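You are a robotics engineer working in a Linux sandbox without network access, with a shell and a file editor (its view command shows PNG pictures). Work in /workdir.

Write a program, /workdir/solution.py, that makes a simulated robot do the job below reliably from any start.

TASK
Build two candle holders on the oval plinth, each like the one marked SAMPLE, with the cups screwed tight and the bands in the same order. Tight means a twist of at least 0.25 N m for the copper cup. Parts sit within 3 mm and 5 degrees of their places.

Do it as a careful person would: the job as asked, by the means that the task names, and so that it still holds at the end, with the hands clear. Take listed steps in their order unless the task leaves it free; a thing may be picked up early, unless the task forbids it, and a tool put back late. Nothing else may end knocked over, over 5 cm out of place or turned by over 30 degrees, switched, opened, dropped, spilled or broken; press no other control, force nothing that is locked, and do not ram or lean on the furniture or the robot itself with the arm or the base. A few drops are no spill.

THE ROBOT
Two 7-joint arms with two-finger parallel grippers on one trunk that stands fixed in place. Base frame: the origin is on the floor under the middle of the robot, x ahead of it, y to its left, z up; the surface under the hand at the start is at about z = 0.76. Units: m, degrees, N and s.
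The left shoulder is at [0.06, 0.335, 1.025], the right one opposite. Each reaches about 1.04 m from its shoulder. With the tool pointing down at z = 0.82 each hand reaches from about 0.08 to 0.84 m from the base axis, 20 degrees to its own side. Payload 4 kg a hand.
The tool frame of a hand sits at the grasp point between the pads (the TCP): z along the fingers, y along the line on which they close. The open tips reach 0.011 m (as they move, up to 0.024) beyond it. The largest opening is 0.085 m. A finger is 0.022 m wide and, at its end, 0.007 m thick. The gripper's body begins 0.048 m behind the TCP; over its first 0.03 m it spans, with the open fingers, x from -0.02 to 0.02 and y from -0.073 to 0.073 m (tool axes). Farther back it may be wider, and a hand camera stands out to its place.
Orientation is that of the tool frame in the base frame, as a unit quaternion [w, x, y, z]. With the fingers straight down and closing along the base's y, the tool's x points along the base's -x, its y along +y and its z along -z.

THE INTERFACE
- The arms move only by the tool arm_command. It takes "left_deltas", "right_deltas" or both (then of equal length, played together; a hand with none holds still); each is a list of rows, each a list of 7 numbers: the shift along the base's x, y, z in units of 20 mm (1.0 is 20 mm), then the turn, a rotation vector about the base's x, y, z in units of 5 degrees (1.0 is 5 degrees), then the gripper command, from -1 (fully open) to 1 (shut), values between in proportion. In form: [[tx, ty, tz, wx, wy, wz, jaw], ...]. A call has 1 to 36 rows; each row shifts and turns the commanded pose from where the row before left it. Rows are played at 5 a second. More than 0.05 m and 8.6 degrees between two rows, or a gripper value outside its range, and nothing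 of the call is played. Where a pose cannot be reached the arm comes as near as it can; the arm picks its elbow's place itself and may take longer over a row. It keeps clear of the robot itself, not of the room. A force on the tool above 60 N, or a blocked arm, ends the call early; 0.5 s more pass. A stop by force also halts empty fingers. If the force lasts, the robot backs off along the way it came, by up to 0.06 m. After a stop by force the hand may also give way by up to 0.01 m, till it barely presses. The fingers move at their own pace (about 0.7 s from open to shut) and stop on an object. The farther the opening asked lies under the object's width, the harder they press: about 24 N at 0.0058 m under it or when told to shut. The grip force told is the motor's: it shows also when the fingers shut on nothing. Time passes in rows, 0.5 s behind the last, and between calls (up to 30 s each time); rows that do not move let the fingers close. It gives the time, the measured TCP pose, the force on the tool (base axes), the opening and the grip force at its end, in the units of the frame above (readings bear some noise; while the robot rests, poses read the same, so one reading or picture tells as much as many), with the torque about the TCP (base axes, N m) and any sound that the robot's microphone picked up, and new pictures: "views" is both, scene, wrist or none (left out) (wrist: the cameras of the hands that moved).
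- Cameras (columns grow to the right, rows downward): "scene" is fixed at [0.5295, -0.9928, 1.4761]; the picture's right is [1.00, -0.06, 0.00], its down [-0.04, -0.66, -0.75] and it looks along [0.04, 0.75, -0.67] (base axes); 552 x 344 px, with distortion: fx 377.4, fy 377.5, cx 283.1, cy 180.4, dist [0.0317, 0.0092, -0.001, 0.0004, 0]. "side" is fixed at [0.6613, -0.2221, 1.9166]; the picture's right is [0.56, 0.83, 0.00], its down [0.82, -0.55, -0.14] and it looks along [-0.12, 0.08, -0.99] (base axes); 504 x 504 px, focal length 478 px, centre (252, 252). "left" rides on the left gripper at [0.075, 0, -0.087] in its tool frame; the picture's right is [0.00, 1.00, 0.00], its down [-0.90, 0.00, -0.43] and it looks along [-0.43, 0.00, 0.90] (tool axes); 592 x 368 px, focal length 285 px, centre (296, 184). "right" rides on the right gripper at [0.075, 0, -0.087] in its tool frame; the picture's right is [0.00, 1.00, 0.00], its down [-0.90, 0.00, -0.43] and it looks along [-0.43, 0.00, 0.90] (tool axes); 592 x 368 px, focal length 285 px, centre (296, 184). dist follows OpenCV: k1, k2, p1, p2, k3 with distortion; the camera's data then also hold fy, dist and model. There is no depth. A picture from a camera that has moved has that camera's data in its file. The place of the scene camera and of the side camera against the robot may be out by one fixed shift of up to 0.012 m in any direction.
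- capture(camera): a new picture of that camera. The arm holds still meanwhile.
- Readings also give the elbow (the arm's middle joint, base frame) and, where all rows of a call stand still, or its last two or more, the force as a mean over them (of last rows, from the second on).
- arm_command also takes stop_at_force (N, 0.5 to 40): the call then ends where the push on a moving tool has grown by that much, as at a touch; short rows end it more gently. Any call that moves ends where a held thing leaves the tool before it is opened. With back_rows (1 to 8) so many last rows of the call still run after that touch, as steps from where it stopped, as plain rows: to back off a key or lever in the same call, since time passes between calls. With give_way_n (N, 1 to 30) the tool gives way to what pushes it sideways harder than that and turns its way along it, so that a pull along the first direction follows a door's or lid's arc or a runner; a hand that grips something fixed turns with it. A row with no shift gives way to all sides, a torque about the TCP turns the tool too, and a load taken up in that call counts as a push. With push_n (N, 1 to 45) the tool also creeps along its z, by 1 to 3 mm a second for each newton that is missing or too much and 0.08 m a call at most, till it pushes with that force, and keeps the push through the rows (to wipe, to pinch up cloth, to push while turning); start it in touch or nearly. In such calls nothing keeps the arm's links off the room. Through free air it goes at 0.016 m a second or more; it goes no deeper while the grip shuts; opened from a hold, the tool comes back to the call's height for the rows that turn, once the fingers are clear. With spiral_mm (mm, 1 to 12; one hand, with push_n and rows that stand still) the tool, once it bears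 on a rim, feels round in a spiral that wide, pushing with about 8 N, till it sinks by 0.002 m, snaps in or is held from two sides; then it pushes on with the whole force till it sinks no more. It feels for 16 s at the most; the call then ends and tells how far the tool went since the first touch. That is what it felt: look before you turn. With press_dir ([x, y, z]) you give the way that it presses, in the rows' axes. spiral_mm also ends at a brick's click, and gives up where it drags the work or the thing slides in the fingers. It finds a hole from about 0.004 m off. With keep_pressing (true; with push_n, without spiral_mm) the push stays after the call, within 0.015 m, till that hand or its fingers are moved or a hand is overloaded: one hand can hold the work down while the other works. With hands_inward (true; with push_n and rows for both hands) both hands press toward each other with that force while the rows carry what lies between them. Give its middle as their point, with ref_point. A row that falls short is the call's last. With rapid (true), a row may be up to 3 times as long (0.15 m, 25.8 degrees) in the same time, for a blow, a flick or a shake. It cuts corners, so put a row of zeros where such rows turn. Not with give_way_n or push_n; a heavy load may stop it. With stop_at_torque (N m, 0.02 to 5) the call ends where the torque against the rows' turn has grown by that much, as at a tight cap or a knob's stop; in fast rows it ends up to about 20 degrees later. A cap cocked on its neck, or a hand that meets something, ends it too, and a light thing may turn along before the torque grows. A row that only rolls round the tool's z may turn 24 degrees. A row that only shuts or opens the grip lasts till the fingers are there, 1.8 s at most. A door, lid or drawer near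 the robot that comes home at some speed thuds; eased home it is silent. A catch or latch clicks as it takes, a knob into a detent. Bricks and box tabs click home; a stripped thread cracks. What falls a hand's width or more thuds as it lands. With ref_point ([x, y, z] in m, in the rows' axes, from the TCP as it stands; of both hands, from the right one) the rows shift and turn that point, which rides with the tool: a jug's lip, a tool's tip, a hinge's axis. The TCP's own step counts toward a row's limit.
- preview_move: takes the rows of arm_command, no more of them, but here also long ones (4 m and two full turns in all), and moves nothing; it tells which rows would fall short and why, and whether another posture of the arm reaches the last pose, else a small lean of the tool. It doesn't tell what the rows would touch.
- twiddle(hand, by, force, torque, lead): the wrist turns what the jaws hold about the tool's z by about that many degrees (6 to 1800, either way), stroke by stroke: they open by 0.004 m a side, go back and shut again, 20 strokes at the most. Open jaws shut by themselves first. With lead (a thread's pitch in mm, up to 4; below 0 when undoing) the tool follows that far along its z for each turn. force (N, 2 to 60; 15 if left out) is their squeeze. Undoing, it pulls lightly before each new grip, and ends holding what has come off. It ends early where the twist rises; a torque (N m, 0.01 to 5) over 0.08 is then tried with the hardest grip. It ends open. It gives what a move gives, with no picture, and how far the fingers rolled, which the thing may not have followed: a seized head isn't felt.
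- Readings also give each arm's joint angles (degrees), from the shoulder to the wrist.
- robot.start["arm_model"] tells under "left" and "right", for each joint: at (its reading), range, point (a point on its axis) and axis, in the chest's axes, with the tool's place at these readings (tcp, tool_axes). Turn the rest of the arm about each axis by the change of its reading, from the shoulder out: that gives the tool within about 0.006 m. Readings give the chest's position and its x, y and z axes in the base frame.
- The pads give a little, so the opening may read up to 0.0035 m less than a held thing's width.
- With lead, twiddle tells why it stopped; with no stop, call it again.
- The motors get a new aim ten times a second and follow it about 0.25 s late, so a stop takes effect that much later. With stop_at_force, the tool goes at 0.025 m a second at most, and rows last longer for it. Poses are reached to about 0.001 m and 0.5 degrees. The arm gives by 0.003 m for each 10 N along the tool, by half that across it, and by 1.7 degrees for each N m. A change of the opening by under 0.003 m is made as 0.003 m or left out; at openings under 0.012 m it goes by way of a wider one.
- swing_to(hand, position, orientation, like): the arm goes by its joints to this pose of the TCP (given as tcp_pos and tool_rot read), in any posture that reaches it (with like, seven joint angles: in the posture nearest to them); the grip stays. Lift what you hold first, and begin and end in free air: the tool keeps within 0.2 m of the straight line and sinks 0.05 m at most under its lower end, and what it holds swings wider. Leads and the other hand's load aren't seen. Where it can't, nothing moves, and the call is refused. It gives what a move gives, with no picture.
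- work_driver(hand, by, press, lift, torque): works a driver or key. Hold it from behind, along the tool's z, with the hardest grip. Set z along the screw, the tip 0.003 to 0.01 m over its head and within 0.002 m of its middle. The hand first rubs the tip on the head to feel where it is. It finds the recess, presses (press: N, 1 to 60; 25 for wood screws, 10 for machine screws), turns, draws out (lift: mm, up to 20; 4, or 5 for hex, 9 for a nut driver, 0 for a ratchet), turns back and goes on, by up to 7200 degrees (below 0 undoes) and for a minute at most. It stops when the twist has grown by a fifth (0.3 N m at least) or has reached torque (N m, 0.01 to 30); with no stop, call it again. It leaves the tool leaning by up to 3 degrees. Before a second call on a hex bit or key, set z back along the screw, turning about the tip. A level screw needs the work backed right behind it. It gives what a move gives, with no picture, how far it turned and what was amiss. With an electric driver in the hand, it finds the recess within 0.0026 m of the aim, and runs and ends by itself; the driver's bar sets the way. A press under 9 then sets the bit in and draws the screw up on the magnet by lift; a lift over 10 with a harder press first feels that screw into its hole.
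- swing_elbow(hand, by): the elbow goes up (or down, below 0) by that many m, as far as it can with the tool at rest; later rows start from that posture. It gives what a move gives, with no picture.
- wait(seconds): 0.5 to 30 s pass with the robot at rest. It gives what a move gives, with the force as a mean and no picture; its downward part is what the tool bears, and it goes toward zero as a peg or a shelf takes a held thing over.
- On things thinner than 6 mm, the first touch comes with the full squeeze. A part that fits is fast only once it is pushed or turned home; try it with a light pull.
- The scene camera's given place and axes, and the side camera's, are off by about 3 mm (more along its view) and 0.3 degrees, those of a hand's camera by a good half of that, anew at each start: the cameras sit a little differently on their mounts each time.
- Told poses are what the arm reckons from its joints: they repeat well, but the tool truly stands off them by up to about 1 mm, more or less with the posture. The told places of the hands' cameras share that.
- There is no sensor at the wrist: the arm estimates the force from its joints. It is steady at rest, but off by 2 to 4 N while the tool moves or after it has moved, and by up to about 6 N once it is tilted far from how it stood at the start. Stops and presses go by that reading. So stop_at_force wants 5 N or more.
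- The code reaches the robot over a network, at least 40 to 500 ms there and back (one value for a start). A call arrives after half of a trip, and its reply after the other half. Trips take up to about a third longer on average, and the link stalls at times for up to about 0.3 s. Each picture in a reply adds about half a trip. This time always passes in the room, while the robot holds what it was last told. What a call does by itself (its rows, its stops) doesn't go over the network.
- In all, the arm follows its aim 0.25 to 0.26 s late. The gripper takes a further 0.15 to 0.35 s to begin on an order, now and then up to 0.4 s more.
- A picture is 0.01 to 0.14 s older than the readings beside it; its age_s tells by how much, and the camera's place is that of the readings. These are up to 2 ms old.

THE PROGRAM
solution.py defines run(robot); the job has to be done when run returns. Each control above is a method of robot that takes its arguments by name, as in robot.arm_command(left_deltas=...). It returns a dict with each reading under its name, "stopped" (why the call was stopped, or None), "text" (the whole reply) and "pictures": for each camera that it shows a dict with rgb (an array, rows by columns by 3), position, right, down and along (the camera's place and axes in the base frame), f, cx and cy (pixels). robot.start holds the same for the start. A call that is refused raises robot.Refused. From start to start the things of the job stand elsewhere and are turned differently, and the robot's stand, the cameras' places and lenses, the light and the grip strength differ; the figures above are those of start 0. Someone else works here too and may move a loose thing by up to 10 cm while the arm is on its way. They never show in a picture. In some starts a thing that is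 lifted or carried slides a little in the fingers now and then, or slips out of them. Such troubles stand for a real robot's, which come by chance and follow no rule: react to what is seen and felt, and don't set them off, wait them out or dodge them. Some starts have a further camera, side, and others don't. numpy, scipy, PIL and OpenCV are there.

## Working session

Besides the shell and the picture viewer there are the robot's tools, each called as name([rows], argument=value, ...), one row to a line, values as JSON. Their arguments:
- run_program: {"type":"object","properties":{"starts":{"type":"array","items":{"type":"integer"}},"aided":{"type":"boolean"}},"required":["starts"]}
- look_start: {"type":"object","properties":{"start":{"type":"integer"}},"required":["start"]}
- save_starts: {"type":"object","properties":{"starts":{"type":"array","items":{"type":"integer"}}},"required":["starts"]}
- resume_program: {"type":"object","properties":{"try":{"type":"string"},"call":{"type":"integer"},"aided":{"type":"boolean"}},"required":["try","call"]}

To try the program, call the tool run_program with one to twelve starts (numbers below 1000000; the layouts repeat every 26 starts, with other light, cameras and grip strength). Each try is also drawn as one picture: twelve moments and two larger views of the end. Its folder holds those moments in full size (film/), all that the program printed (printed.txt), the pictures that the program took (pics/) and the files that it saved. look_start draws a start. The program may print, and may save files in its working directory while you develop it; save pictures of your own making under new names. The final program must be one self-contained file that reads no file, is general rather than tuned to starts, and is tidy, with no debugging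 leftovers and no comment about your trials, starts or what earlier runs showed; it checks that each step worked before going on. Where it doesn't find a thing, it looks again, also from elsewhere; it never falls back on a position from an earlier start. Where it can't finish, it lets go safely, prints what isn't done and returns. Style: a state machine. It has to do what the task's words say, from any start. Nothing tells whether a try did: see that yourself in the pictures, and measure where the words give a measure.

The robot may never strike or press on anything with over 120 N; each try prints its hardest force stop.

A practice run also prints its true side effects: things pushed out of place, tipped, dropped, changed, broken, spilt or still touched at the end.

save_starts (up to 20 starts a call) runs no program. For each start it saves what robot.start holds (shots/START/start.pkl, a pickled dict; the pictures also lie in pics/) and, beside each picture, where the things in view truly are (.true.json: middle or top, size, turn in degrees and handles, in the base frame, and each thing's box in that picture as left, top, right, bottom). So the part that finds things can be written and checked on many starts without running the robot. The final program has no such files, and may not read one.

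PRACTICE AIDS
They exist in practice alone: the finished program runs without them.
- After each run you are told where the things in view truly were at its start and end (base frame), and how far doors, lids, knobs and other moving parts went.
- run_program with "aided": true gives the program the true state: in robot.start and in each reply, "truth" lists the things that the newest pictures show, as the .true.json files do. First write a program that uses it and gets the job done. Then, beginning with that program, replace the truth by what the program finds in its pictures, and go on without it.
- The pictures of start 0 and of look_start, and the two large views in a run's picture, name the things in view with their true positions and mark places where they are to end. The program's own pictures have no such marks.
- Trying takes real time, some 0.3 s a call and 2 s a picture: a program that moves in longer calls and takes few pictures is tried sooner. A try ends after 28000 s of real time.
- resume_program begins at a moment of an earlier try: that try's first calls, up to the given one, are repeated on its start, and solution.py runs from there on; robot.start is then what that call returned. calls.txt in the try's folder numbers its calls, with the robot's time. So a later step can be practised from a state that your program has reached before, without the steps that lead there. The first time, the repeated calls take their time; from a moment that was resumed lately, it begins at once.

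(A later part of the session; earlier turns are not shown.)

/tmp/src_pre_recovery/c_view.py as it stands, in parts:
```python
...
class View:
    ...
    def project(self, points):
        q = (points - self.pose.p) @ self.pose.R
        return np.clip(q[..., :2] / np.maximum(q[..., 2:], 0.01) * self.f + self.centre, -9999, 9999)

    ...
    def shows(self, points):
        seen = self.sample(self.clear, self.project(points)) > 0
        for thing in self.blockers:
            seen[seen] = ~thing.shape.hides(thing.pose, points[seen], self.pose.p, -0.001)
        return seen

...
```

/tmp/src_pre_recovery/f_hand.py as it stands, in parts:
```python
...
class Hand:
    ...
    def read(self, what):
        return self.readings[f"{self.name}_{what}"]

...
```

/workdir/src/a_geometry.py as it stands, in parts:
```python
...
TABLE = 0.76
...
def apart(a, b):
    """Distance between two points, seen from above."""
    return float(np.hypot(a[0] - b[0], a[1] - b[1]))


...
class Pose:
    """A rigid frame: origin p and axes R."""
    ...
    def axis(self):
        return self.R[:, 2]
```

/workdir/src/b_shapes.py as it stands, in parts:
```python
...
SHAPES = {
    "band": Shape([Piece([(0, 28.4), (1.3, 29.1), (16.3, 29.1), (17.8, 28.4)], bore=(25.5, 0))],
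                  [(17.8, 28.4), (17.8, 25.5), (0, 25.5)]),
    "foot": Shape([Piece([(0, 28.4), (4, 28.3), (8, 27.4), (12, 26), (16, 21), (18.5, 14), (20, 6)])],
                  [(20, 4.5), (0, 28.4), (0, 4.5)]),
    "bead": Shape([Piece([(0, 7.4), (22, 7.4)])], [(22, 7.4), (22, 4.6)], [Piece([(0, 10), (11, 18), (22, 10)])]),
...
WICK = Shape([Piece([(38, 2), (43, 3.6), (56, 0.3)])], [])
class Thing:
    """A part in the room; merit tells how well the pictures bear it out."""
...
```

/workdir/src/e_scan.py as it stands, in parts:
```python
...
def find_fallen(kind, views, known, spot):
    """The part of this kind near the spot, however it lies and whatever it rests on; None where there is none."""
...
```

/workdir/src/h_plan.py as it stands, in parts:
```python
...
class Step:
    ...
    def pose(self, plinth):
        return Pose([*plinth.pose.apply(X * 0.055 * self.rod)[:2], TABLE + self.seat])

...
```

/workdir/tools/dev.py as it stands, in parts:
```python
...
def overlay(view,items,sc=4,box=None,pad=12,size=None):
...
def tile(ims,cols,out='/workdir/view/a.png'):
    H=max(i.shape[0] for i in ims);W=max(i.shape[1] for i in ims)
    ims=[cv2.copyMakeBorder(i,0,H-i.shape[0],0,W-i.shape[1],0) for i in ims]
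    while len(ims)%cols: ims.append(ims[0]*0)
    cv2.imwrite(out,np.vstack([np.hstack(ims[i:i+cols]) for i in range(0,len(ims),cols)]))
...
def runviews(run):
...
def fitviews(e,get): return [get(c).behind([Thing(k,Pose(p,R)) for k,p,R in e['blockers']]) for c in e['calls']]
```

run_program(starts=[52,92,95,96], aided=true)

```text
start 52: the program ran to its end; ended at 1668 s after 469 calls; force stops 0; side effects: none; picture: runs/025_start52/film.png
truly, at the start (base frame, m): oval plinth middle [0.658, -0.176, 0.794], turned 90.0 degrees; domed foot middle [0.6, 0.228, 0.77], turned -3.0 degrees; crystal bead middle [0.692, -0.021, 0.771], turned -7.0 degrees; silver rhinestone band middle [0.515, 0.26, 0.769], turned 67.0 degrees; black rhinestone band middle [0.522, -0.204, 0.769], turned 113.0 degrees; pink rhinestone band middle [0.531, 0.025, 0.769], turned 43.0 degrees; silver rhinestone band middle [0.596, 0.138, 0.769], turned -122.0 degrees; pink flameless candle middle [0.614, 0.039, 0.788], turned -99.0 degrees; domed foot middle [0.567, -0.345, 0.77], turned -148.0 degrees; crystal bead middle [0.568, -0.087, 0.771], turned -71.0 degrees; silver rhinestone band middle [0.71, -0.591, 0.769], turned -47.0 degrees; black rhinestone band middle [0.581, -0.463, 0.769], turned 122.0 degrees; pink rhinestone band middle [0.661, -0.343, 0.769], turned -109.0 degrees; silver rhinestone band middle [0.474, -0.485, 0.769], turned -144.0 degrees; pink flameless candle middle [0.567, -0.603, 0.788], turned -50.0 degrees; copper cup middle [0.695, 0.118, 0.816], turned -68.0 degrees
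truly, at the end (base frame, m): oval plinth middle [0.658, -0.176, 0.794], turned 89.0 degrees; domed foot middle [0.659, -0.121, 0.786], turned 52.0 degrees; crystal bead middle [0.658, -0.122, 0.807], turned -89.0 degrees; silver rhinestone band middle [0.515, 0.26, 0.769], turned 67.0 degrees; black rhinestone band middle [0.522, -0.204, 0.769], turned 113.0 degrees; pink rhinestone band middle [0.531, 0.025, 0.769], turned 43.0 degrees; silver rhinestone band middle [0.596, 0.138, 0.769], turned -122.0 degrees; pink flameless candle middle [0.614, 0.039, 0.788], turned -99.0 degrees; domed foot middle [0.657, -0.232, 0.786], turned -139.0 degrees; crystal bead middle [0.658, -0.232, 0.807], turned -11.0 degrees; silver rhinestone band middle [0.71, -0.591, 0.769], turned -47.0 degrees; black rhinestone band middle [0.581, -0.463, 0.769], turned 122.0 degrees; pink rhinestone band middle [0.661, -0.343, 0.769], turned -109.0 degrees; silver rhinestone band middle [0.474, -0.485, 0.769], turned -144.0 degrees; pink flameless candle middle [0.567, -0.603, 0.788], turned -50.0 degrees; copper cup middle [0.695, 0.118, 0.816], turned -68.0 degrees
The sample's bands, from below: ['silver', 'black', 'pink', 'silver']
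line_up: DROPPED foot at call 25, [ 0.623 -0.094  0.843]
A foot is found at [ 0.612 -0.089  0.781], tilted by 23 degrees.
   merit 0.73 truth [([0.613, -0.088, 0.781], 25)]
line_up: DROPPED foot at call 64, [ 0.609 -0.094  0.839]
A foot is found at [ 0.602 -0.077  0.77 ], tilted by 0 degrees.
   merit 0.54 truth [([0.604, -0.077, 0.778], 18)]
set_down: something is in the way of the foot
A foot is found at [ 0.601 -0.077  0.77 ], tilted by 0 degrees.
   merit 0.73 truth [([0.602, -0.076, 0.77], 0)]
line_up: DROPPED foot at call 131, [ 0.613 -0.126  0.843]
A foot is found at [ 0.604 -0.126  0.782], tilted by 25 degrees.
   merit 0.78 truth [([0.605, -0.125, 0.782], 27)]
line_up: DROPPED foot at call 168, [ 0.624 -0.093  0.843]
A foot is found at [ 0.616 -0.085  0.781], tilted by 24 degrees.
   merit 0.72 truth [([0.617, -0.084, 0.781], 26)]
line_up: DROPPED bead at call 234, [ 0.624 -0.123  0.835]
A bead is found at [ 0.545 -0.066  0.78 ], tilted by 34 degrees.
   merit 0.49 truth [([0.545, -0.063, 0.771], 0)]
The bead is not where it was.
pick: the fingers met something beside the bead
A bead is found at [ 0.533 -0.096  0.777], tilted by 27 degrees.
   merit 0.50 truth [([0.534, -0.096, 0.771], 0)]
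line_up: DROPPED bead at call 385, [ 0.639 -0.163  0.843]
A bead is found at [ 0.546 -0.068  0.776], tilted by 33 degrees.
   merit 0.56 truth [([0.546, -0.062, 0.771], 0)]
A bead is found at [ 0.63  -0.16   0.787], tilted by 3 degrees.
   merit 0.79 truth [([0.632, -0.159, 0.787], 0)]
left: ['cup'] 12 troubles 0

start 92: the program ran to its end; ended at 1386 s after 389 calls; force stops 0; side effects: none; picture: runs/025_start92/film.png
truly, at the start (base frame, m): oval plinth middle [0.598, -0.06, 0.794], turned -92.0 degrees; domed foot middle [0.484, 0.089, 0.77], turned 150.0 degrees; crystal bead middle [0.514, -0.101, 0.771], turned -169.0 degrees; silver rhinestone band middle [0.486, 0.326, 0.769], turned -129.0 degrees; black rhinestone band middle [0.637, 0.103, 0.769], turned -93.0 degrees; pink rhinestone band middle [0.462, 0.209, 0.769], turned -167.0 degrees; silver rhinestone band middle [0.636, 0.344, 0.769], turned 88.0 degrees; pink flameless candle middle [0.448, -0.112, 0.788], turned 102.0 degrees; domed foot middle [0.447, -0.342, 0.77], turned -130.0 degrees; crystal bead middle [0.539, -0.393, 0.771], turned 40.0 degrees; silver rhinestone band middle [0.639, -0.487, 0.769], turned -45.0 degrees; black rhinestone band middle [0.422, -0.218, 0.769], turned -50.0 degrees; pink rhinestone band middle [0.653, -0.241, 0.769], turned 176.0 degrees; silver rhinestone band middle [0.496, -0.507, 0.769], turned -150.0 degrees; pink flameless candle middle [0.512, -0.211, 0.788], turned 18.0 degrees; copper cup middle [0.596, 0.227, 0.787], turned -75.0 degrees
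truly, at the end (base frame, m): oval plinth middle [0.6, -0.06, 0.794], turned -93.0 degrees; domed foot middle [0.603, -0.005, 0.786], turned -101.0 degrees; crystal bead middle [0.505, 0.163, 0.777], turned -36.0 degrees; silver rhinestone band middle [0.486, 0.326, 0.769], turned -129.0 degrees; black rhinestone band middle [0.637, 0.103, 0.769], turned -93.0 degrees; pink rhinestone band middle [0.462, 0.209, 0.769], turned -167.0 degrees; silver rhinestone band middle [0.636, 0.344, 0.769], turned 88.0 degrees; pink flameless candle middle [0.448, -0.112, 0.788], turned 102.0 degrees; domed foot middle [0.597, -0.117, 0.786], turned -110.0 degrees; crystal bead middle [0.603, -0.005, 0.807], turned 130.0 degrees; silver rhinestone band middle [0.639, -0.487, 0.769], turned -45.0 degrees; black rhinestone band middle [0.422, -0.218, 0.769], turned -50.0 degrees; pink rhinestone band middle [0.653, -0.241, 0.769], turned 176.0 degrees; silver rhinestone band middle [0.496, -0.507, 0.769], turned -150.0 degrees; pink flameless candle middle [0.512, -0.211, 0.788], turned 18.0 degrees; copper cup middle [0.596, 0.227, 0.787], turned -75.0 degrees
The sample's bands, from below: ['silver', 'black', 'pink', 'silver']
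line_up: DROPPED foot at call 28, [ 0.553 -0.017  0.843]
A foot is found at [ 0.541 -0.008  0.781], tilted by 28 degrees.
   merit 0.61 truth [([0.541, -0.008, 0.78], 23)]
line_up: DROPPED foot at call 65, [0.562 0.019 0.843]
A foot is found at [0.535 0.032 0.77 ], tilted by 0 degrees.
   merit 0.78 truth [([0.536, 0.033, 0.77], 0)]
line_up: DROPPED foot at call 92, [ 0.592 -0.05   0.843]
A foot is found at [ 0.584 -0.042  0.786], tilted by 3 degrees.
   merit 0.66 truth [([0.582, -0.042, 0.786], 0)]
line_up: DROPPED foot at call 133, [0.556 0.004 0.843]
A foot is found at [ 0.547 -0.016  0.78 ], tilted by 140 degrees.
   merit 0.62 truth [([0.545, -0.016, 0.78], 140)]
A foot is found at [0.483 0.056 0.77 ], tilted by 0 degrees.
   merit 0.83 truth [([0.483, 0.056, 0.77], 0)]
line_up: DROPPED bead at call 213, [ 0.555 -0.039  0.823]
A bead is found at [ 0.501 -0.053  0.771], tilted by 0 degrees.
   merit 0.69 truth [([0.499, -0.052, 0.771], 180)]
line_up: DROPPED bead at call 239, [0.561 0.018 0.843]
choose: it found no way there; nothing moved
The cup is tight after 1478 degrees, with a twist of 0.42 N m.
left: ['bead'] 12 troubles 0

start 95: the program ran to its end; ended at 1325 s after 382 calls; force stops 0; side effects: none; picture: runs/025_start95/film.png
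truly, at the start (base frame, m): oval plinth middle [0.72, -0.143, 0.794], turned -90.0 degrees; domed foot middle [0.656, 0.089, 0.77], turned 25.0 degrees; crystal bead middle [0.609, -0.205, 0.771], turned -67.0 degrees; silver rhinestone band middle [0.563, 0.092, 0.769], turned -27.0 degrees; black rhinestone band middle [0.759, 0.094, 0.769], turned -80.0 degrees; pink rhinestone band middle [0.566, 0.234, 0.769], turned -168.0 degrees; silver rhinestone band middle [0.593, 0.33, 0.769], turned 132.0 degrees; pink flameless candle middle [0.612, -0.041, 0.788], turned -117.0 degrees; domed foot middle [0.539, -0.436, 0.77], turned -9.0 degrees; crystal bead middle [0.618, -0.143, 0.771], turned 87.0 degrees; silver rhinestone band middle [0.662, -0.538, 0.769], turned 52.0 degrees; black rhinestone band middle [0.66, -0.335, 0.769], turned 168.0 degrees; pink rhinestone band middle [0.741, -0.302, 0.769], turned -92.0 degrees; silver rhinestone band middle [0.566, -0.345, 0.769], turned 43.0 degrees; pink flameless candle middle [0.549, -0.131, 0.788], turned 54.0 degrees; copper cup middle [0.703, 0.193, 0.787], turned 176.0 degrees
truly, at the end (base frame, m): oval plinth middle [0.72, -0.143, 0.794], turned -90.0 degrees; domed foot middle [0.72, -0.088, 0.786], turned 17.0 degrees; crystal bead middle [0.72, -0.087, 0.807], turned -156.0 degrees; silver rhinestone band middle [0.563, 0.092, 0.769], turned -27.0 degrees; black rhinestone band middle [0.759, 0.094, 0.769], turned -80.0 degrees; pink rhinestone band middle [0.566, 0.234, 0.769], turned -168.0 degrees; silver rhinestone band middle [0.593, 0.33, 0.769], turned 132.0 degrees; pink flameless candle middle [0.592, -0.049, 0.788], turned 9.0 degrees; domed foot middle [0.72, -0.198, 0.786], turned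 42.0 degrees; crystal bead middle [0.72, -0.198, 0.807], turned 168.0 degrees; silver rhinestone band middle [0.662, -0.538, 0.769], turned 52.0 degrees; black rhinestone band middle [0.66, -0.335, 0.769], turned 168.0 degrees; pink rhinestone band middle [0.741, -0.302, 0.769], turned -92.0 degrees; silver rhinestone band middle [0.566, -0.345, 0.769], turned 43.0 degrees; pink flameless candle middle [0.549, -0.131, 0.788], turned 54.0 degrees; copper cup middle [0.703, 0.193, 0.787], turned 176.0 degrees
The sample's bands, from below: ['silver', 'black', 'pink', 'silver']
The foot is not where it was.
The foot is not where it was.
A foot is found at [ 0.559 -0.532  0.772], tilted by 153 degrees.
   merit 0.48 truth [([0.561, -0.528, 0.77], 0)]
A foot is found at [ 0.596 -0.007  0.771], tilted by 180 degrees.
   merit 0.83 truth []
A foot is found at [ 0.669 -0.001  0.77 ], tilted by 0 degrees.
   merit 0.74 truth [([0.669, 0.0, 0.77], 0)]
line_up: DROPPED foot at call 90, [ 0.685 -0.196  0.843]
A foot is found at [ 0.664 -0.176  0.78 ], tilted by 24 degrees.
   merit 0.66 truth [([0.664, -0.176, 0.781], 24)]
line_up: DROPPED foot at call 137, [ 0.664 -0.113  0.832]
A foot is found at [ 0.626 -0.08   0.77 ], tilted by 0 degrees.
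   merit 0.63 truth [([0.625, -0.079, 0.77], 0)]
line_up: DROPPED foot at call 170, [ 0.673 -0.142  0.816]
A foot is found at [ 0.668 -0.137  0.78 ], tilted by 30 degrees.
   merit 0.57 truth [([0.667, -0.137, 0.782], 29)]
line_up: DROPPED foot at call 217, [ 0.675 -0.132  0.803]
A foot is found at [ 0.66 -0.12  0.78], tilted by 24 degrees.
   merit 0.64 truth [([0.66, -0.12, 0.78], 23)]
line_up: DROPPED bead at call 295, [ 0.707 -0.242  0.843]
A bead is found at [ 0.663 -0.229  0.771], tilted by 0 degrees.
   merit 0.76 truth [([0.663, -0.228, 0.771], 180)]
line_up: DROPPED bead at call 325, [ 0.696 -0.169  0.812]
A bead is found at [ 0.637 -0.087  0.771], tilted by 0 degrees.
   merit 0.66 truth [([0.636, -0.086, 0.771], 180)]
left: ['cup'] 12 troubles 0

start 96: the program ran to its end; ended at 951 s after 220 calls; force stops 0; side effects: ch foot a broken; picture: runs/025_start96/film.png
truly, at the start (base frame, m): oval plinth middle [0.699, -0.062, 0.794], turned -94.0 degrees; domed foot middle [0.587, 0.011, 0.77], turned -47.0 degrees; crystal bead middle [0.589, 0.226, 0.771], turned 136.0 degrees; silver rhinestone band middle [0.66, 0.26, 0.769], turned -89.0 degrees; black rhinestone band middle [0.748, 0.278, 0.769], turned 46.0 degrees; pink rhinestone band middle [0.562, 0.402, 0.769], turned 169.0 degrees; silver rhinestone band middle [0.695, 0.402, 0.769], turned 41.0 degrees; pink flameless candle middle [0.614, 0.138, 0.788], turned -44.0 degrees; domed foot middle [0.553, -0.266, 0.77], turned -98.0 degrees; crystal bead middle [0.563, -0.071, 0.771], turned 27.0 degrees; silver rhinestone band middle [0.761, -0.375, 0.769], turned -57.0 degrees; black rhinestone band middle [0.568, -0.177, 0.769], turned -142.0 degrees; pink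 rhinestone band middle [0.752, -0.21, 0.769], turned -90.0 degrees; silver rhinestone band middle [0.544, -0.388, 0.769], turned -155.0 degrees; pink flameless candle middle [0.627, -0.399, 0.788], turned -141.0 degrees; copper cup middle [0.724, 0.135, 0.787], turned 79.0 degrees
truly, at the end (base frame, m): oval plinth middle [0.699, -0.062, 0.794], turned -94.0 degrees; domed foot middle [7.489, -12.256, -59.996], turned 113.0 degrees; crystal bead middle [0.589, 0.226, 0.771], turned 136.0 degrees; silver rhinestone band middle [0.645, 0.285, 0.769], turned -92.0 degrees; black rhinestone band middle [0.748, 0.278, 0.769], turned 46.0 degrees; pink rhinestone band middle [0.562, 0.402, 0.769], turned 169.0 degrees; silver rhinestone band middle [0.695, 0.402, 0.769], turned 41.0 degrees; pink flameless candle middle [0.609, 0.12, 0.788], turned -63.0 degrees; domed foot middle [0.553, -0.266, 0.77], turned -98.0 degrees; crystal bead middle [0.563, -0.071, 0.771], turned 27.0 degrees; silver rhinestone band middle [0.761, -0.375, 0.769], turned -57.0 degrees; black rhinestone band middle [0.568, -0.177, 0.769], turned -142.0 degrees; pink rhinestone band middle [0.752, -0.21, 0.769], turned -90.0 degrees; silver rhinestone band middle [0.544, -0.388, 0.769], turned -155.0 degrees; pink flameless candle middle [0.627, -0.399, 0.788], turned -141.0 degrees; copper cup middle [0.724, 0.135, 0.787], turned 79.0 degrees
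The sample's bands, from below: ['silver', 'black', 'pink', 'silver']
line_up: DROPPED foot at call 27, [ 0.663 -0.027  0.843]
A foot is found at [ 0.664 -0.026  0.786], tilted by 3 degrees.
   merit 0.74 truth [([0.664, -0.027, 0.786], 0)]
line_up: DROPPED foot at call 65, [0.663 0.015 0.842]
A foot is found at [0.578 0.041 0.769], tilted by 179 degrees.
   merit 0.73 truth [([0.578, 0.041, 0.77], 180)]
A foot is found at [0.574 0.099 0.77 ], tilted by 178 degrees.
   merit 0.78 truth [([0.574, 0.099, 0.77], 180)]
A foot is found at [0.678 0.225 0.77 ], tilted by 0 degrees.
   merit 0.77 truth [([0.678, 0.225, 0.77], 0)]
line_up: DROPPED foot at call 125, [ 0.66  -0.003  0.845]
A foot is found at [ 0.443 -0.05   0.797], tilted by 88 degrees.
   merit 0.54 truth [([0.553, -0.266, 0.77], 0)]
The foot is not where it was.
A foot is found at [ 0.399 -0.167  0.809], tilted by 96 degrees.
   merit 0.79 truth [([0.553, -0.266, 0.77], 0)]
The foot is not where it was.
A foot is found at [ 0.444 -0.049  0.801], tilted by 88 degrees.
   merit 0.53 truth [([0.553, -0.266, 0.77], 0)]
The foot is not where it was.
A foot is found at [ 0.398 -0.166  0.814], tilted by 97 degrees.
   merit 0.63 truth [([0.553, -0.266, 0.77], 0)]
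The foot is not where it was.
Can't find the foot.
left: ['foot'] 16 troubles 3
```

```bash
cd /workdir && grep -n -B12 -A3 "no way there" runs/025_start92/trace.txt | cut -c1-230 | tail -30; grep -v "fit find_fallen\|   #" runs/025_start92/trace.txt | sed -n '/DROPPED bead at call 239/,/== pick/p' | cut -c1-420 | head -30
```

```text
832-   fit find_fallen bead p [ 0.7822 -0.4035  0.7817] moved [-0.9  0.5 -1.2] tilt 55.5 sup 0.39
833-   fit find_fallen bead p [ 0.7844 -0.4037  0.7887] moved [-0.2  1.1 -0.3] tilt 58.3 sup 0.36
834-   fit find_fallen bead p [ 0.7954 -0.3949  0.7891] moved [0.6 1.9 0.2] tilt 60.1 sup 0.37
835-   fit find_fallen bead p [ 0.7966 -0.3866  0.7725] moved [1.7 1.  1.6] tilt 67.8 sup 0.36
836-   fit find_fallen bead p [ 0.7917 -0.3813  0.7714] moved [ 1.1 -1.7  0.5] tilt 58.5 sup 0.35
837-   fit find_fallen bead p [ 0.7709 -0.3718  0.7882] moved [-0.2 -0.4 -0.8] tilt 55.9 sup 0.33
838-   fit find_fallen bead p [ 0.7685 -0.3582  0.7746] moved [0.5 0.1 0.7] tilt 62.5 sup 0.34
839-   fit find_fallen bead p [ 0.7484 -0.3761  0.7855] moved [ 0.9  0.4 -0.4] tilt 56.4 sup 0.36
840-   fit find_fallen bead p [ 0.7466 -0.3789  0.7833] moved [-0.9 -1.5  3.3] tilt 62.7 sup 0.38
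841-== examine ('bead', -1)
842-== choose ('bead', -1)
843-   #275 t=988 r n=28  p [0.45, -0.4999, 1.0599] F [-0.6, 0.9, -0.2] T [-0.07, -0.29, 0.12] gap 0.0853 q [24, 29, 77, 86, 151, -87, -150]  
844:!! choose Refused('it found no way there; nothing moved')
845-== recover ('bead', -1)
846-   #277 t=989 l n=1  p [0.4489, 0.501, 1.0603] F [2.1, -0.6, -1.9] T [-0.1, 0.24, -0.07] gap 0.0853 q [-24, 16, 0, 85, 0, 79, 1]  
847-   #278 t=991 l n=5  p [0.4485, 0.501, 1.0908] F [-0.1, -0.9, -3.3] T [-0.15, -0.02, -0.08] gap 0.0853 q [-24, 15, 0, 80, 0, 84, 1]  
```

```bash
cd /workdir && grep -v "fit find_fallen\|   #" runs/025_start95/trace.txt | head -28 | cut -c1-600
```

```text
== get_ready 
== survey 
  parts [('candle', [0.613, -0.042], 0.84, ''), ('pink band', [0.567, 0.234], 0.83, ''), ('foot', [0.539, -0.437], 0.8, ''), ('candle', [0.549, -0.132], 0.8, ''), ('silver band', [0.594, 0.331], 0.8, ''), ('foot', [0.657, 0.089], 0.79, ''), ('silver band', [0.564, 0.092], 0.78, ''), ('silver band', [0.566, -0.345], 0.72, ''), ('cup', [0.704, 0.193], 0.72, 'L'), ('pink band', [0.741, -0.303], 0.72, ''), ('silver band', [0.662, -0.539], 0.72, ''), ('bead', [0.839, -0.377], 0.7, ''), ('cup', [0.718, -0.421], 0.69, 'L'), ('black band', [0.66, -0.336], 0.66, ''), ('black band', [0.76, 0.095], 0.65,
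== study_sample 
== choose 
  move right foot [ 0.5391 -0.4369  0.76  ] -> [ 0.7212 -0.1988  0.776 ] tilt 0 rolls 12 60 cost 2.43 None cpu 0.4
== pick ('foot', 1)
   fit pick foot p [ 0.5381 -0.447   0.76  ] moved [-0.1 -0.1 -0. ] tilt 0.0 sup 0.39
== choose ('foot', 1)
  move right foot [ 0.5431 -0.4534  0.7604] -> [ 0.7212 -0.1988  0.776 ] tilt 0 rolls 164 60 cost 3.20 None cpu 0.3
== pick ('foot', 1)
   fit pick foot p [ 0.5349 -0.4595  0.7604] moved [-0.1 -0.1 -0. ] tilt 0.0 sup 0.20
== survey ('foot', 1)
  parts [('foot', [0.657, 0.089], 0.84, ''), ('candle', [0.549, -0.132], 0.84, ''), ('candle', [0.613, -0.042], 0.83, ''), ('silver band', [0.593, 0.331], 0.8, ''), ('pink band', [0.567, 0.234], 0.79, ''), ('silver band', [0.565, 0.092], 0.77, ''), ('silver band', [0.662, -0.539], 0.75, ''), ('cup', [0.703, 0.193], 0.73, 'L'), ('pink band', [0.741, -0.303], 0.73, ''), ('silver band', [0.566, -0.346], 0.72, ''), ('black band', [0.76, 0.094], 0.69, ''), ('cup', [0.718, -0.422], 0.62, 'L'), ('black band', [0.66, -0.335], 0.62, ''), ('bead', [0.61, -0.206], 0.58, ''), ('bead', [0.619, -0.144], 0.5
== examine ('foot', 1)
== examine ('foot', 1)
== choose ('foot', 1)
  move right foot [ 0.5635 -0.5304  0.7812] -> [0.6012 0.0209 0.8166] tilt -120 rolls 38 -120 cost 5.01 None cpu 1.7
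== pick ('foot', 1)
   fit pick foot p [ 0.5619 -0.5293  0.7813] moved [0.4 0.2 0.1] tilt 152.9 sup 0.58
== set_down ('foot', 1)
   fit see_hold foot p [0.5999 0.0208 0.8312] moved [-0.4 -0.   0.1] tilt 59.9 sup 0.27
   fit see_hold foot p [0.5997 0.0322 0.8296] moved [-0.   2.   0.9] tilt 60.1 sup 0.61
   fit see_hold foot p [0.5996 0.0335 0.8301] moved [-0.2  3.2  1.3] tilt 68.9 sup 0.69
== examine ('foot', 1)
== examine ('foot', 1)
== choose ('foot', 1)
  move left foot [ 0.5964 -0.0071  0.7805] -> [0.6762 0.0059 0.8539] tilt -140 rolls 52 150 cost 4.96 None cpu 1.9
```

```bash
cd /workdir && grep -v "fit find_fallen" runs/025_start92/trace.txt | sed -n '/DROPPED bead at call 239/,/== pick/p' | cut -c1-175 | sed 's/F \[.*gap/gap/' | head -90
```

```text
(no output)
```

```bash
cd /workdir && cat > /tmp/v1.py <<'EOF'
exec(open('/workdir/tools/dev.py').read())
L,get=runviews('025_start95')
P=[e for e in L if e['what']=='view' and e['state']=='pick'][:2]
E=[e for e in L if e['what']=='view' and e['state']=='examine'][:2]
ims=[]
for e in P+E:
    v=get(e['call']); ims.append(overlay(v,[(SHAPES['foot'],Pose([0.5431,-0.4534,0.7604]))],sc=1,box=np.array([0,0,592,368])))
S=[e for e in L if e['what']=='view' and e['state']=='survey']
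for e in S[:9]:
    v=get(e['call'])
    if v.shows(np.array([[0.839,-0.377,0.77]]))[0] and len(ims)<6:
        ims.append(overlay(v,[(SHAPES['bead'],Pose([0.839,-0.377,0.76]))],size=368,pad=30))
tile(ims,3)
EOF
python3 /tmp/v1.py
```

```text
Traceback (most recent call last):
  File "/tmp/v1.py", line 7, in <module>
    v=get(e['call']); ims.append(overlay(v,[(SHAPES['foot'],Pose([0.5431,-0.4534,0.7604]))],sc=1,box=np.array([0,0,592,368])))
                                 ~~~~~~~^^^^^^^^^^^^^^^^^^^^^^^^^^^^^^^^^^^^^^^^^^^^^^^^^^^^^^^^^^^^^^^^^^^^^^^^^^^^^^^^^^^^^
  File "<string>", line 20, in overlay
cv2.error: OpenCV(4.12.0) /io/opencv/modules/imgproc/src/imgwarp.cpp:2729: error: (-215:Assertion failed) (M0.type() == CV_32F || M0.type() == CV_64F) && M0.rows == 2 && M0.cols == 3 in function 'warpAffine'
```

```bash
cd /workdir && sed -i 's/sc=1,box=np.array(\[0,0,592,368\])/sc=0.8,box=np.array([0.,0,592,368])/; s/size=368/size=294/' /tmp/v1.py && python3 /tmp/v1.py; grep -n "DROPPED" runs/025_start92/trace.txt | tail -1; n=$(grep -n "DROPPED" runs/025_start92/trace.txt | tail -1 | cut -d: -f1); tail -n +$n runs/025_start92/trace.txt | grep -v "fit find_fallen" | sed 's/F \[.*gap/gap/' | cut -c1-150 | head -75
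```

```text
tail: invalid number of lines: ‘+’
```

```bash
cd /workdir && n=$(grep -n "#239 " runs/025_start92/trace.txt | tail -1 | cut -d: -f1); tail -n +$n runs/025_start92/trace.txt | grep -v "fit find_fallen" | sed 's/F \[.*gap/gap/' | cut -c1-150 | head -75
```

```text
   #239 t=847 l n=5  p [0.5608, 0.0188, 0.8666] gap 0.0425 q [24, 48, -16, 68, 13, 65, -8]  
== recover ('bead', -1)
   #240 t=849 l n=1  p [0.5608, 0.0188, 0.8666] gap 0.0482 q [24, 48, -16, 68, 13, 65, -8]  
   #241 t=850 l n=5  p [0.5609, 0.0179, 0.8972] gap 0.0482 q [24, 46, -16, 66, 12, 69, -8]  
   #242 t=858 l n=32  p [0.4503, 0.4996, 1.0597] gap 0.0482 q [-24, 16, -1, 85, 0, 79, 0]  
== survey ('bead', -1)
   #243 t=859 l n=1  p [0.4504, 0.4994, 1.0595] gap 0.0853 q [-24, 16, -1, 85, 0, 79, 0]  
   #244 t=864 l n=22 {'views': 'wrist'} p [0.5605, 0.2008, 1.0392] gap 0.0853 q [9, 14, -13, 98, 16, 46, -29]  
   #245 t=869 l n=17 {'views': 'wrist'} p [0.5591, 0.4208, 1.0385] gap 0.0853 q [-22, 12, -9, 100, -5, 43, 16]  
   #246 t=872 l n=11  p [0.4505, 0.5004, 1.0606] gap 0.0853 q [-26, 16, -3, 85, 1, 79, 0]  
   #247 t=873 r n=1  p [0.4478, -0.5003, 1.0608] gap 0.0853 q [-15, 16, 12, 86, -3, 79, 4]  
   #248 t=880 r n=33 {'views': 'wrist'} p [0.5616, 0.0018, 1.0394] gap 0.0853 q [40, 27, -3, 78, 22, 57, -52]  
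   #249 t=884 r n=17 {'views': 'wrist'} p [0.5605, -0.2205, 1.0387] gap 0.0853 q [14, 13, -3, 99, 11, 44, -23]  
   #250 t=889 r n=17 {'views': 'wrist'} p [0.5589, -0.4505, 1.0394] gap 0.0853 q [-18, 13, 1, 99, -11, 44, 25]  
  parts [('pink band', [0.463, 0.208], 0.92, ''), ('silver band', [0.496, -0.508], 0.74, ''), ('silver band', [0.487, 0.326], 0.74, ''), ('pink band',
== examine ('bead', -1)
   #251 t=895 r n=10  p [0.4494, -0.5006, 1.0602] gap 0.0853 q [-17, 16, 9, 85, -3, 79, 4]  
   #252 t=897 l n=5  p [0.4503, 0.4999, 1.0903] gap 0.0853 q [-26, 15, -3, 80, 1, 84, 0]  
   #253 t=903 l n=27 {'views': 'wrist'} p [0.4801, 0.1689, 0.8517] gap 0.0853 q [45, 26, 21, 126, 18, 7, -44]  
   #254 t=906 l n=11 {'views': 'wrist'} p [0.4597, 0.0476, 0.8409] gap 0.0853 q [66, 33, 27, 117, 16, 15, -60]  
   #255 t=910 l n=14 {'views': 'wrist'} p [0.5801, 0.1673, 0.8508] gap 0.0853 q [30, 33, 10, 110, 16, 15, -37]  
== examine ('bead', -1)
   #256 t=917 l n=27  p [0.449, 0.5012, 1.0602] gap 0.0853 q [-24, 16, 0, 85, 0, 79, 1]  
   #257 t=918 r n=5  p [0.4502, -0.5009, 1.0902] gap 0.0853 q [-17, 16, 9, 80, -3, 85, 4]  
   #258 t=925 r n=28 {'views': 'wrist'} p [0.7757, -0.3948, 0.8506] gap 0.0853 q [-6, 50, 0, 73, -6, 32, 10]  
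   #259 t=928 r n=11 {'views': 'wrist'} p [0.7573, -0.2761, 0.8417] gap 0.0853 q [9, 48, 6, 78, -5, 29, -2]  
   #260 t=931 r n=12 {'views': 'wrist'} p [0.6963, -0.3952, 0.8971] gap 0.0853 q [-18, 38, -11, 118, 6, -30, 5]  
   #261 t=935 r n=13 {'views': 'wrist'} p [0.7566, -0.5165, 0.8411] gap 0.0853 q [-28, 53, -20, 71, 14, 34, 10]  
   #262 t=938 r n=14 {'views': 'wrist'} p [0.8768, -0.395, 0.8511] gap 0.0853 q [-10, 66, -15, 38, 14, 52, 1]  
== examine ('bead', -1)
   #263 t=941 r n=5  p [0.8768, -0.3951, 0.8815] gap 0.0853 q [-10, 64, -15, 35, 13, 56, 1]  
   #264 t=944 r n=12 {'views': 'wrist'} p [0.7583, -0.3213, 0.8518] gap 0.0853 q [-5, 48, -11, 78, 17, 30, -13]  
   #265 t=948 r n=14 {'views': 'wrist'} p [0.7386, -0.2007, 1.0204] gap 0.0853 q [8, 38, -10, 64, 16, 55, -21]  
   #266 t=953 r n=18 {'views': 'wrist'} p [0.6787, -0.321, 0.9011] gap 0.0853 q [23, 38, 30, 123, 20, -35, -31]  
   #267 t=956 r n=13 {'views': 'wrist'} p [0.7392, -0.441, 0.8412] gap 0.0853 q [-31, 53, -38, 80, 46, 34, -22]  
   #268 t=960 r n=14 {'views': 'wrist'} p [0.8593, -0.3211, 0.8519] gap 0.0853 q [-11, 66, -38, 46, 44, 52, -20]  
== examine ('bead', -1)
   #269 t=963 r n=5  p [0.8589, -0.3208, 0.8815] gap 0.0853 q [-11, 64, -39, 44, 42, 55, -18]  
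   #270 t=966 r n=14 {'views': 'wrist'} p [0.7232, -0.4052, 0.8645] gap 0.0853 q [-29, 49, -39, 84, 47, 35, -27]  
   #271 t=970 r n=11 {'views': 'wrist'} p [0.7022, -0.2843, 0.8875] gap 0.0853 q [-16, 44, -36, 88, 48, 37, -41]  
   #272 t=973 r n=13 {'views': 'wrist'} p [0.6425, -0.405, 0.9017] gap 0.0853 q [14, 38, 37, 128, 37, -47, -37]  
   #273 t=977 r n=13 {'views': 'wrist'} p [0.7026, -0.5249, 0.8408] gap 0.0853 q [0, 50, 39, 84, 118, -43, -115]  
   #274 t=981 r n=14 {'views': 'wrist'} p [0.8231, -0.4045, 0.8517] gap 0.0853 q [12, 61, 46, 60, 123, -52, -143]  
== examine ('bead', -1)
== choose ('bead', -1)
   #275 t=988 r n=28  p [0.45, -0.4999, 1.0599] gap 0.0853 q [24, 29, 77, 86, 151, -87, -150]  
!! choose Refused('it found no way there; nothing moved')
== recover ('bead', -1)
   #277 t=989 l n=1  p [0.4489, 0.501, 1.0603] gap 0.0853 q [-24, 16, 0, 85, 0, 79, 1]  
   #278 t=991 l n=5  p [0.4485, 0.501, 1.0908] gap 0.0853 q [-24, 15, 0, 80, 0, 84, 1]  
   #279 t=993 l n=5  p [0.4501, 0.4997, 1.0597] gap 0.0853 q [-24, 16, 0, 85, 0, 79, 1]  
   #280 swing_to ('right', [-21.8, 15.9, 2.7, 85.1, -0.8, 78.8, 1.6], None)
== survey ('bead', -1)
   #281 t=1008 l n=1  p [0.4501, 0.4999, 1.0597] gap 0.0853 q [-24, 16, 0, 85, 0, 79, 1]  
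   #282 t=1013 l n=22 {'views': 'wrist'} p [0.5605, 0.1992, 1.039] gap 0.0853 q [10, 14, -12, 98, 16, 46, -30]  
   #283 t=1017 l n=17 {'views': 'wrist'} p [0.5586, 0.4205, 1.039] gap 0.0853 q [-24, 12, -12, 100, -4, 44, 15]  
   #284 t=1020 l n=11  p [0.4496, 0.4997, 1.0603] gap 0.0853 q [-26, 16, -3, 85, 1, 79, 0]  
   #285 t=1021 r n=1  p [0.45, -0.5005, 1.0603] gap 0.0853 q [-22, 16, 3, 85, -1, 79, 2]  
   #286 t=1029 r n=33 {'views': 'wrist'} p [0.5599, 0.0016, 1.0386] gap 0.0853 q [34, 28, -12, 78, 27, 59, -55]  
   #287 t=1033 r n=17 {'views': 'wrist'} p [0.5604, -0.2194, 1.0395] gap 0.0853 q [8, 13, -11, 99, 15, 45, -26]  
   #288 t=1037 r n=17 {'views': 'wrist'} p [0.5601, -0.449, 1.0392] gap 0.0853 q [-27, 13, -11, 98, -6, 44, 20]  
  parts [('pink band', [0.462, 0.209], 0.88, ''), ('candle', [0.513, -0.211], 0.84, ''), ('pink band', [0.655, -0.241], 0.77, ''), ('silver band', [0.
== examine ('bead', -1)
   #289 t=1044 r n=10  p [0.4501, -0.5005, 1.0598] gap 0.0853 q [-26, 16, -2, 85, 1, 78, 0]  
   #290 t=1046 l n=5  p [0.4498, 0.4996, 1.0909] gap 0.0853 q [-26, 15, -3, 80, 1, 84, 0]  
   #291 t=1052 l n=27 {'views': 'wrist'} p [0.4799, 0.1685, 0.8504] gap 0.0853 q [47, 26, 23, 127, 18, 7, -45]  
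   #292 t=1055 l n=11 {'views': 'wrist'} p [0.4595, 0.0486, 0.8411] gap 0.0853 q [65, 32, 26, 117, 16, 15, -60]  
   #293 t=1058 l n=14 {'views': 'wrist'} p [0.5794, 0.167, 0.8514] gap 0.0853 q [30, 33, 10, 110, 15, 15, -36]  
== examine ('bead', -1)
   #294 t=1066 l n=27  p [0.4509, 0.5009, 1.0601] gap 0.0853 q [-23, 16, 0, 85, 0, 79, 1]  
   #295 t=1067 r n=5  p [0.4499, -0.5005, 1.0897] gap 0.0853 q [-25, 16, -2, 80, 0, 84, 0]  
   #296 t=1074 r n=28 {'views': 'wrist'} p [0.7763, -0.3923, 0.8514] gap 0.0853 q [-9, 50, -6, 73, 4, 32, 3]  
   #297 t=1077 r n=11 {'views': 'wrist'} p [0.7572, -0.2737, 0.8413] gap 0.0853 q [5, 48, 0, 78, 4, 29, -9]  
   #298 t=1080 r n=12 {'views': 'wrist'} p [0.6958, -0.3929, 0.8977] gap 0.0853 q [-10, 37, -1, 118, 13, -31, -5]  
   #299 t=1083 r n=13 {'views': 'wrist'} p [0.7577, -0.5122, 0.8404] gap 0.0853 q [-32, 55, -30, 71, 28, 35, 0]  
```

View /workdir/view/a.png

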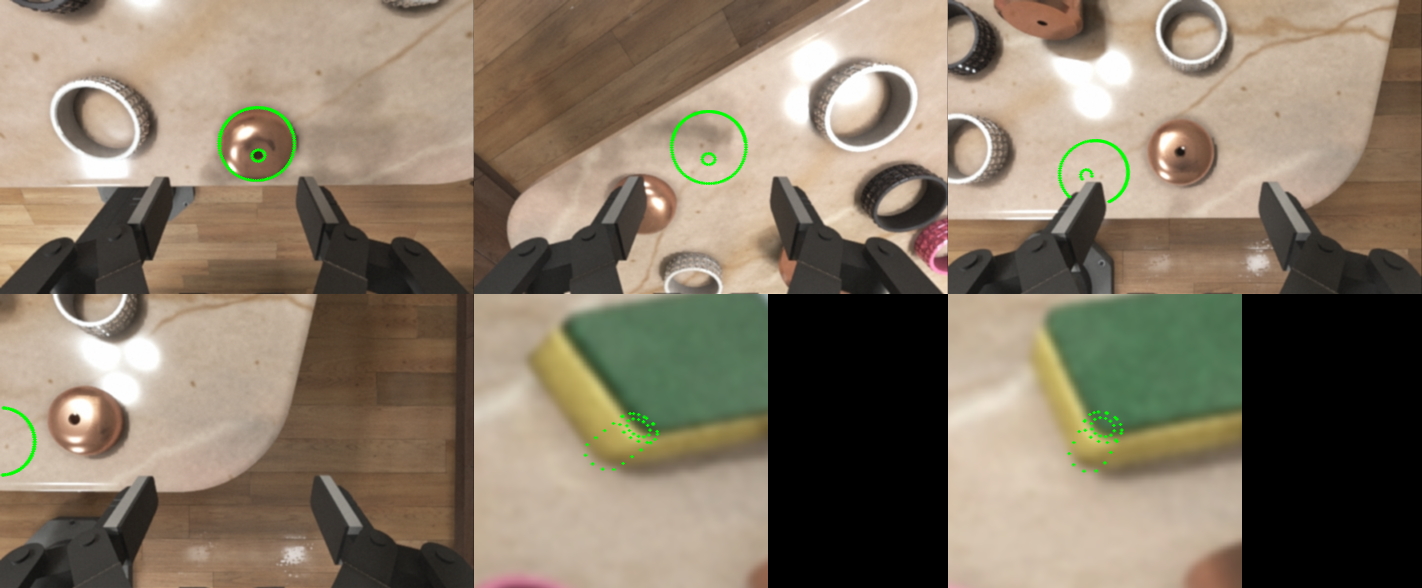

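```bash
cd /workdir && cat > tools/fallen.py <<'EOF'
exec(open('/workdir/tools/dev.py').read())
import time
def episodes(run):
    L,get=runviews(run); E={}
    T={e['call']:e['truth'] for e in L if e['what']=='truth'}
    for e in L:
        if e['what']=='fit' and e['who']=='find_fallen': E.setdefault((tuple(e['calls']),e['kind']),[]).append(e)
    for (calls,kind),F in E.items():
        V=fitviews(F[0],get); v=V[0]
        mid=np.mean([Thing(kind,Pose(*e['start'])).middle for e in F],0)
        spot=np.array([*mid[:2],TABLE])
        if v.pose.axis[2]<-0.99 and apart(v.pose.p,mid)<0.09: spot=np.array([*v.pose.p[:2],TABLE])
        tr=[t for c in calls for t in T.get(c,[]) if kind in t['name'] and 'sample' not in t['name'].lower()]
        tr=[t for t in tr if apart(t['centre'],spot)<0.03+SHAPES[kind].height/2]
        tr=min(tr,key=lambda t:apart(t['centre'],spot),default=None)
        known=[Thing(k,Pose(p,R)) for k,p,R in F[0]['blockers']]
        yield calls,kind,V,spot,mid,tr,known
if __name__=='__main__':
    for run in sys.argv[1:]:
        for calls,kind,V,spot,mid,tr,known in episodes(run):
            t0=time.time(); t=find_fallen(kind,V,known,spot)
            flag=''
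            if t and tr:
                d=np.linalg.norm(t.middle-tr['centre']); dt=abs(t.tilt-tr['tilt'])
                if kind=='bead': dt=min(dt,abs(180-t.tilt-tr['tilt']))
                flag='BAD' if dt>12 or d>(0.012 if kind=='candle' else 0.005) else ''
            elif t or tr: flag='PHANTOM' if t else 'MISSED'
            print(run,calls[0],kind,len(V),'truth',tr and (tr['centre'],tr['tilt']),'got',t and (np.round(t.middle,3).tolist(),round(t.tilt),round(t.merit,2)),flag,flush=True)
EOF
cat > /tmp/v2.py <<'EOF'
__name__='x'; exec(open('/workdir/tools/fallen.py').read())
ims=[]
for run,call in [('025_start92',253),('025_start96',None)]:
    E=list(episodes(run))
    E=[e for e in E if e[0][0]==call] if call else [e for e in E if e[3][0]<0.47][:2]
    for calls,kind,V,spot,mid,tr,known in E:
        print(calls,kind,spot,mid,tr and tr['centre'])
        c=np.array(tr['centre']) if tr else mid
        for v in V[:3]:
            uv=v.project(c[None])[0]; r=50 if kind=='bead' else 110
            ims.append(overlay(v,[(WICK,Pose(c-0.045*Z))],size=240,box=np.array([uv[0]-r,uv[1]-r,uv[0]+r,uv[1]+r])))
tile(ims,7)
EOF
python3 /tmp/v2.py
```

```text
(253, 254, 255) bead [0.5126 0.1691 0.76  ] [0.5048 0.1622 0.7819] [0.505, 0.163, 0.777]
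(168, 169, 170) foot [0.4372 0.0211 0.76  ] [0.4282 0.0128 0.802 ] None
(173, 174) foot [ 0.4025 -0.1711  0.76  ] [ 0.4025 -0.1711  0.8041] None
```

View /workdir/view/a.png

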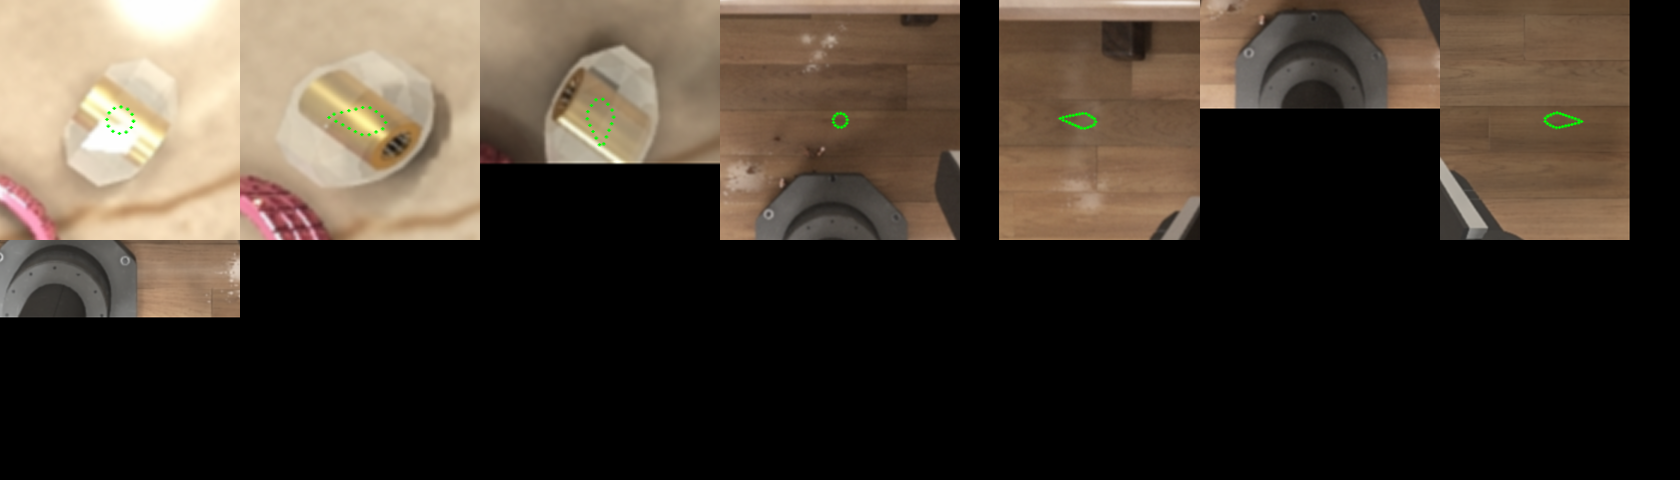

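```bash
cd /workdir && (python3 tools/fallen.py 025_start52 025_start96 > /tmp/f0.txt 2>&1 & python3 tools/fallen.py 025_start92 025_start95 > /tmp/f1.txt 2>&1; wait); cat /tmp/f0.txt /tmp/f1.txt | sed 's/025_start//' | grep -v "truth None got None"; cat /tmp/f0.txt /tmp/f1.txt | grep -c "truth None got None"
```

```text
52 39 foot 5 truth ([0.613, -0.088, 0.781], 25) got ([0.612, -0.089, 0.781], 23, 0.73) 
52 77 foot 5 truth ([0.604, -0.077, 0.778], 18) got ([0.602, -0.077, 0.776], 7, 0.54) 
52 108 foot 4 truth ([0.602, -0.076, 0.77], 0) got ([0.601, -0.077, 0.769], 3, 0.73) 
52 144 foot 3 truth ([0.605, -0.125, 0.782], 27) got ([0.604, -0.126, 0.782], 25, 0.78) 
52 181 foot 5 truth ([0.617, -0.084, 0.781], 26) got ([0.616, -0.085, 0.781], 24, 0.71) 
52 247 bead 4 truth ([0.545, -0.063, 0.771], 0) got ([0.534, -0.096, 0.776], 23, 0.5) BAD
52 269 bead 4 truth ([0.545, -0.063, 0.771], 0) got ([0.534, -0.092, 0.777], 2, 0.53) BAD
52 314 bead 4 truth ([0.546, -0.062, 0.771], 0) got ([0.533, -0.096, 0.777], 27, 0.48) BAD
52 345 bead 4 truth ([0.546, -0.062, 0.771], 0) got ([0.533, -0.093, 0.775], 1, 0.6) BAD
52 398 bead 4 truth ([0.546, -0.062, 0.771], 0) got ([0.545, -0.063, 0.77], 1, 0.83) 
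52 409 bead 3 truth ([0.632, -0.159, 0.787], 0) got ([0.632, -0.161, 0.787], 10, 0.69) 
96 40 foot 5 truth ([0.664, -0.027, 0.786], 0) got ([0.664, -0.026, 0.786], 3, 0.74) 
96 79 foot 4 truth ([0.578, 0.041, 0.77], 180) got ([0.578, 0.041, 0.769], 179, 0.73) 
96 100 foot 3 truth ([0.574, 0.099, 0.77], 180) got ([0.574, 0.099, 0.77], 178, 0.78) 
96 115 foot 3 truth None got ([0.675, 0.225, 0.774], 6, 0.49) PHANTOM
96 139 foot 3 truth None got ([0.469, 0.164, 0.825], 89, 0.46) PHANTOM
96 144 foot 4 truth None got ([0.444, -0.065, 0.8], 88, 0.5) PHANTOM
96 168 foot 3 truth None got ([0.426, 0.019, 0.794], 90, 0.52) PHANTOM
96 173 foot 2 truth None got ([0.399, -0.166, 0.807], 96, 0.77) PHANTOM
96 188 foot 4 truth None got ([0.444, -0.062, 0.802], 87, 0.5) PHANTOM
96 211 foot 3 truth None got ([0.427, 0.02, 0.791], 90, 0.48) PHANTOM
96 216 foot 2 truth None got ([0.399, -0.173, 0.803], 93, 0.63) PHANTOM
92 41 foot 4 truth ([0.541, -0.008, 0.78], 23) got ([0.541, -0.008, 0.781], 28, 0.61) 
92 79 foot 4 truth ([0.536, 0.033, 0.77], 0) got ([0.535, 0.033, 0.769], 1, 0.77) 
92 105 foot 4 truth ([0.582, -0.042, 0.786], 0) got ([0.584, -0.042, 0.786], 3, 0.65) 
92 152 foot 4 truth ([0.545, -0.016, 0.78], 140) got ([0.547, -0.016, 0.78], 140, 0.62) 
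92 170 foot 4 truth ([0.483, 0.056, 0.77], 0) got ([0.483, 0.056, 0.77], 1, 0.83) 
92 226 bead 4 truth ([0.499, -0.052, 0.771], 180) got ([0.501, -0.053, 0.771], 1, 0.69) 
92 253 bead 3 truth ([0.505, 0.163, 0.777], 90) got None MISSED
92 291 bead 3 truth ([0.505, 0.163, 0.777], 90) got None MISSED
95 39 foot 3 truth ([0.561, -0.528, 0.77], 0) got ([0.559, -0.532, 0.772], 153, 0.48) BAD
95 58 foot 4 truth None got ([0.596, -0.007, 0.771], 179, 0.83) PHANTOM
95 74 foot 5 truth ([0.669, 0.0, 0.77], 0) got ([0.669, -0.001, 0.771], 1, 0.74) 
95 108 foot 4 truth ([0.664, -0.176, 0.781], 24) got ([0.664, -0.176, 0.78], 24, 0.66) 
95 156 foot 5 truth ([0.625, -0.079, 0.77], 0) got ([0.626, -0.08, 0.77], 0, 0.63) 
95 188 foot 5 truth ([0.667, -0.137, 0.782], 29) got ([0.669, -0.137, 0.78], 22, 0.52) 
95 235 foot 5 truth ([0.66, -0.12, 0.78], 23) got ([0.66, -0.12, 0.78], 24, 0.64) 
95 314 bead 4 truth ([0.663, -0.228, 0.771], 180) got ([0.663, -0.229, 0.77], 2, 0.76) 
95 345 bead 5 truth ([0.636, -0.086, 0.771], 180) got ([0.637, -0.087, 0.771], 4, 0.66) 
18
```

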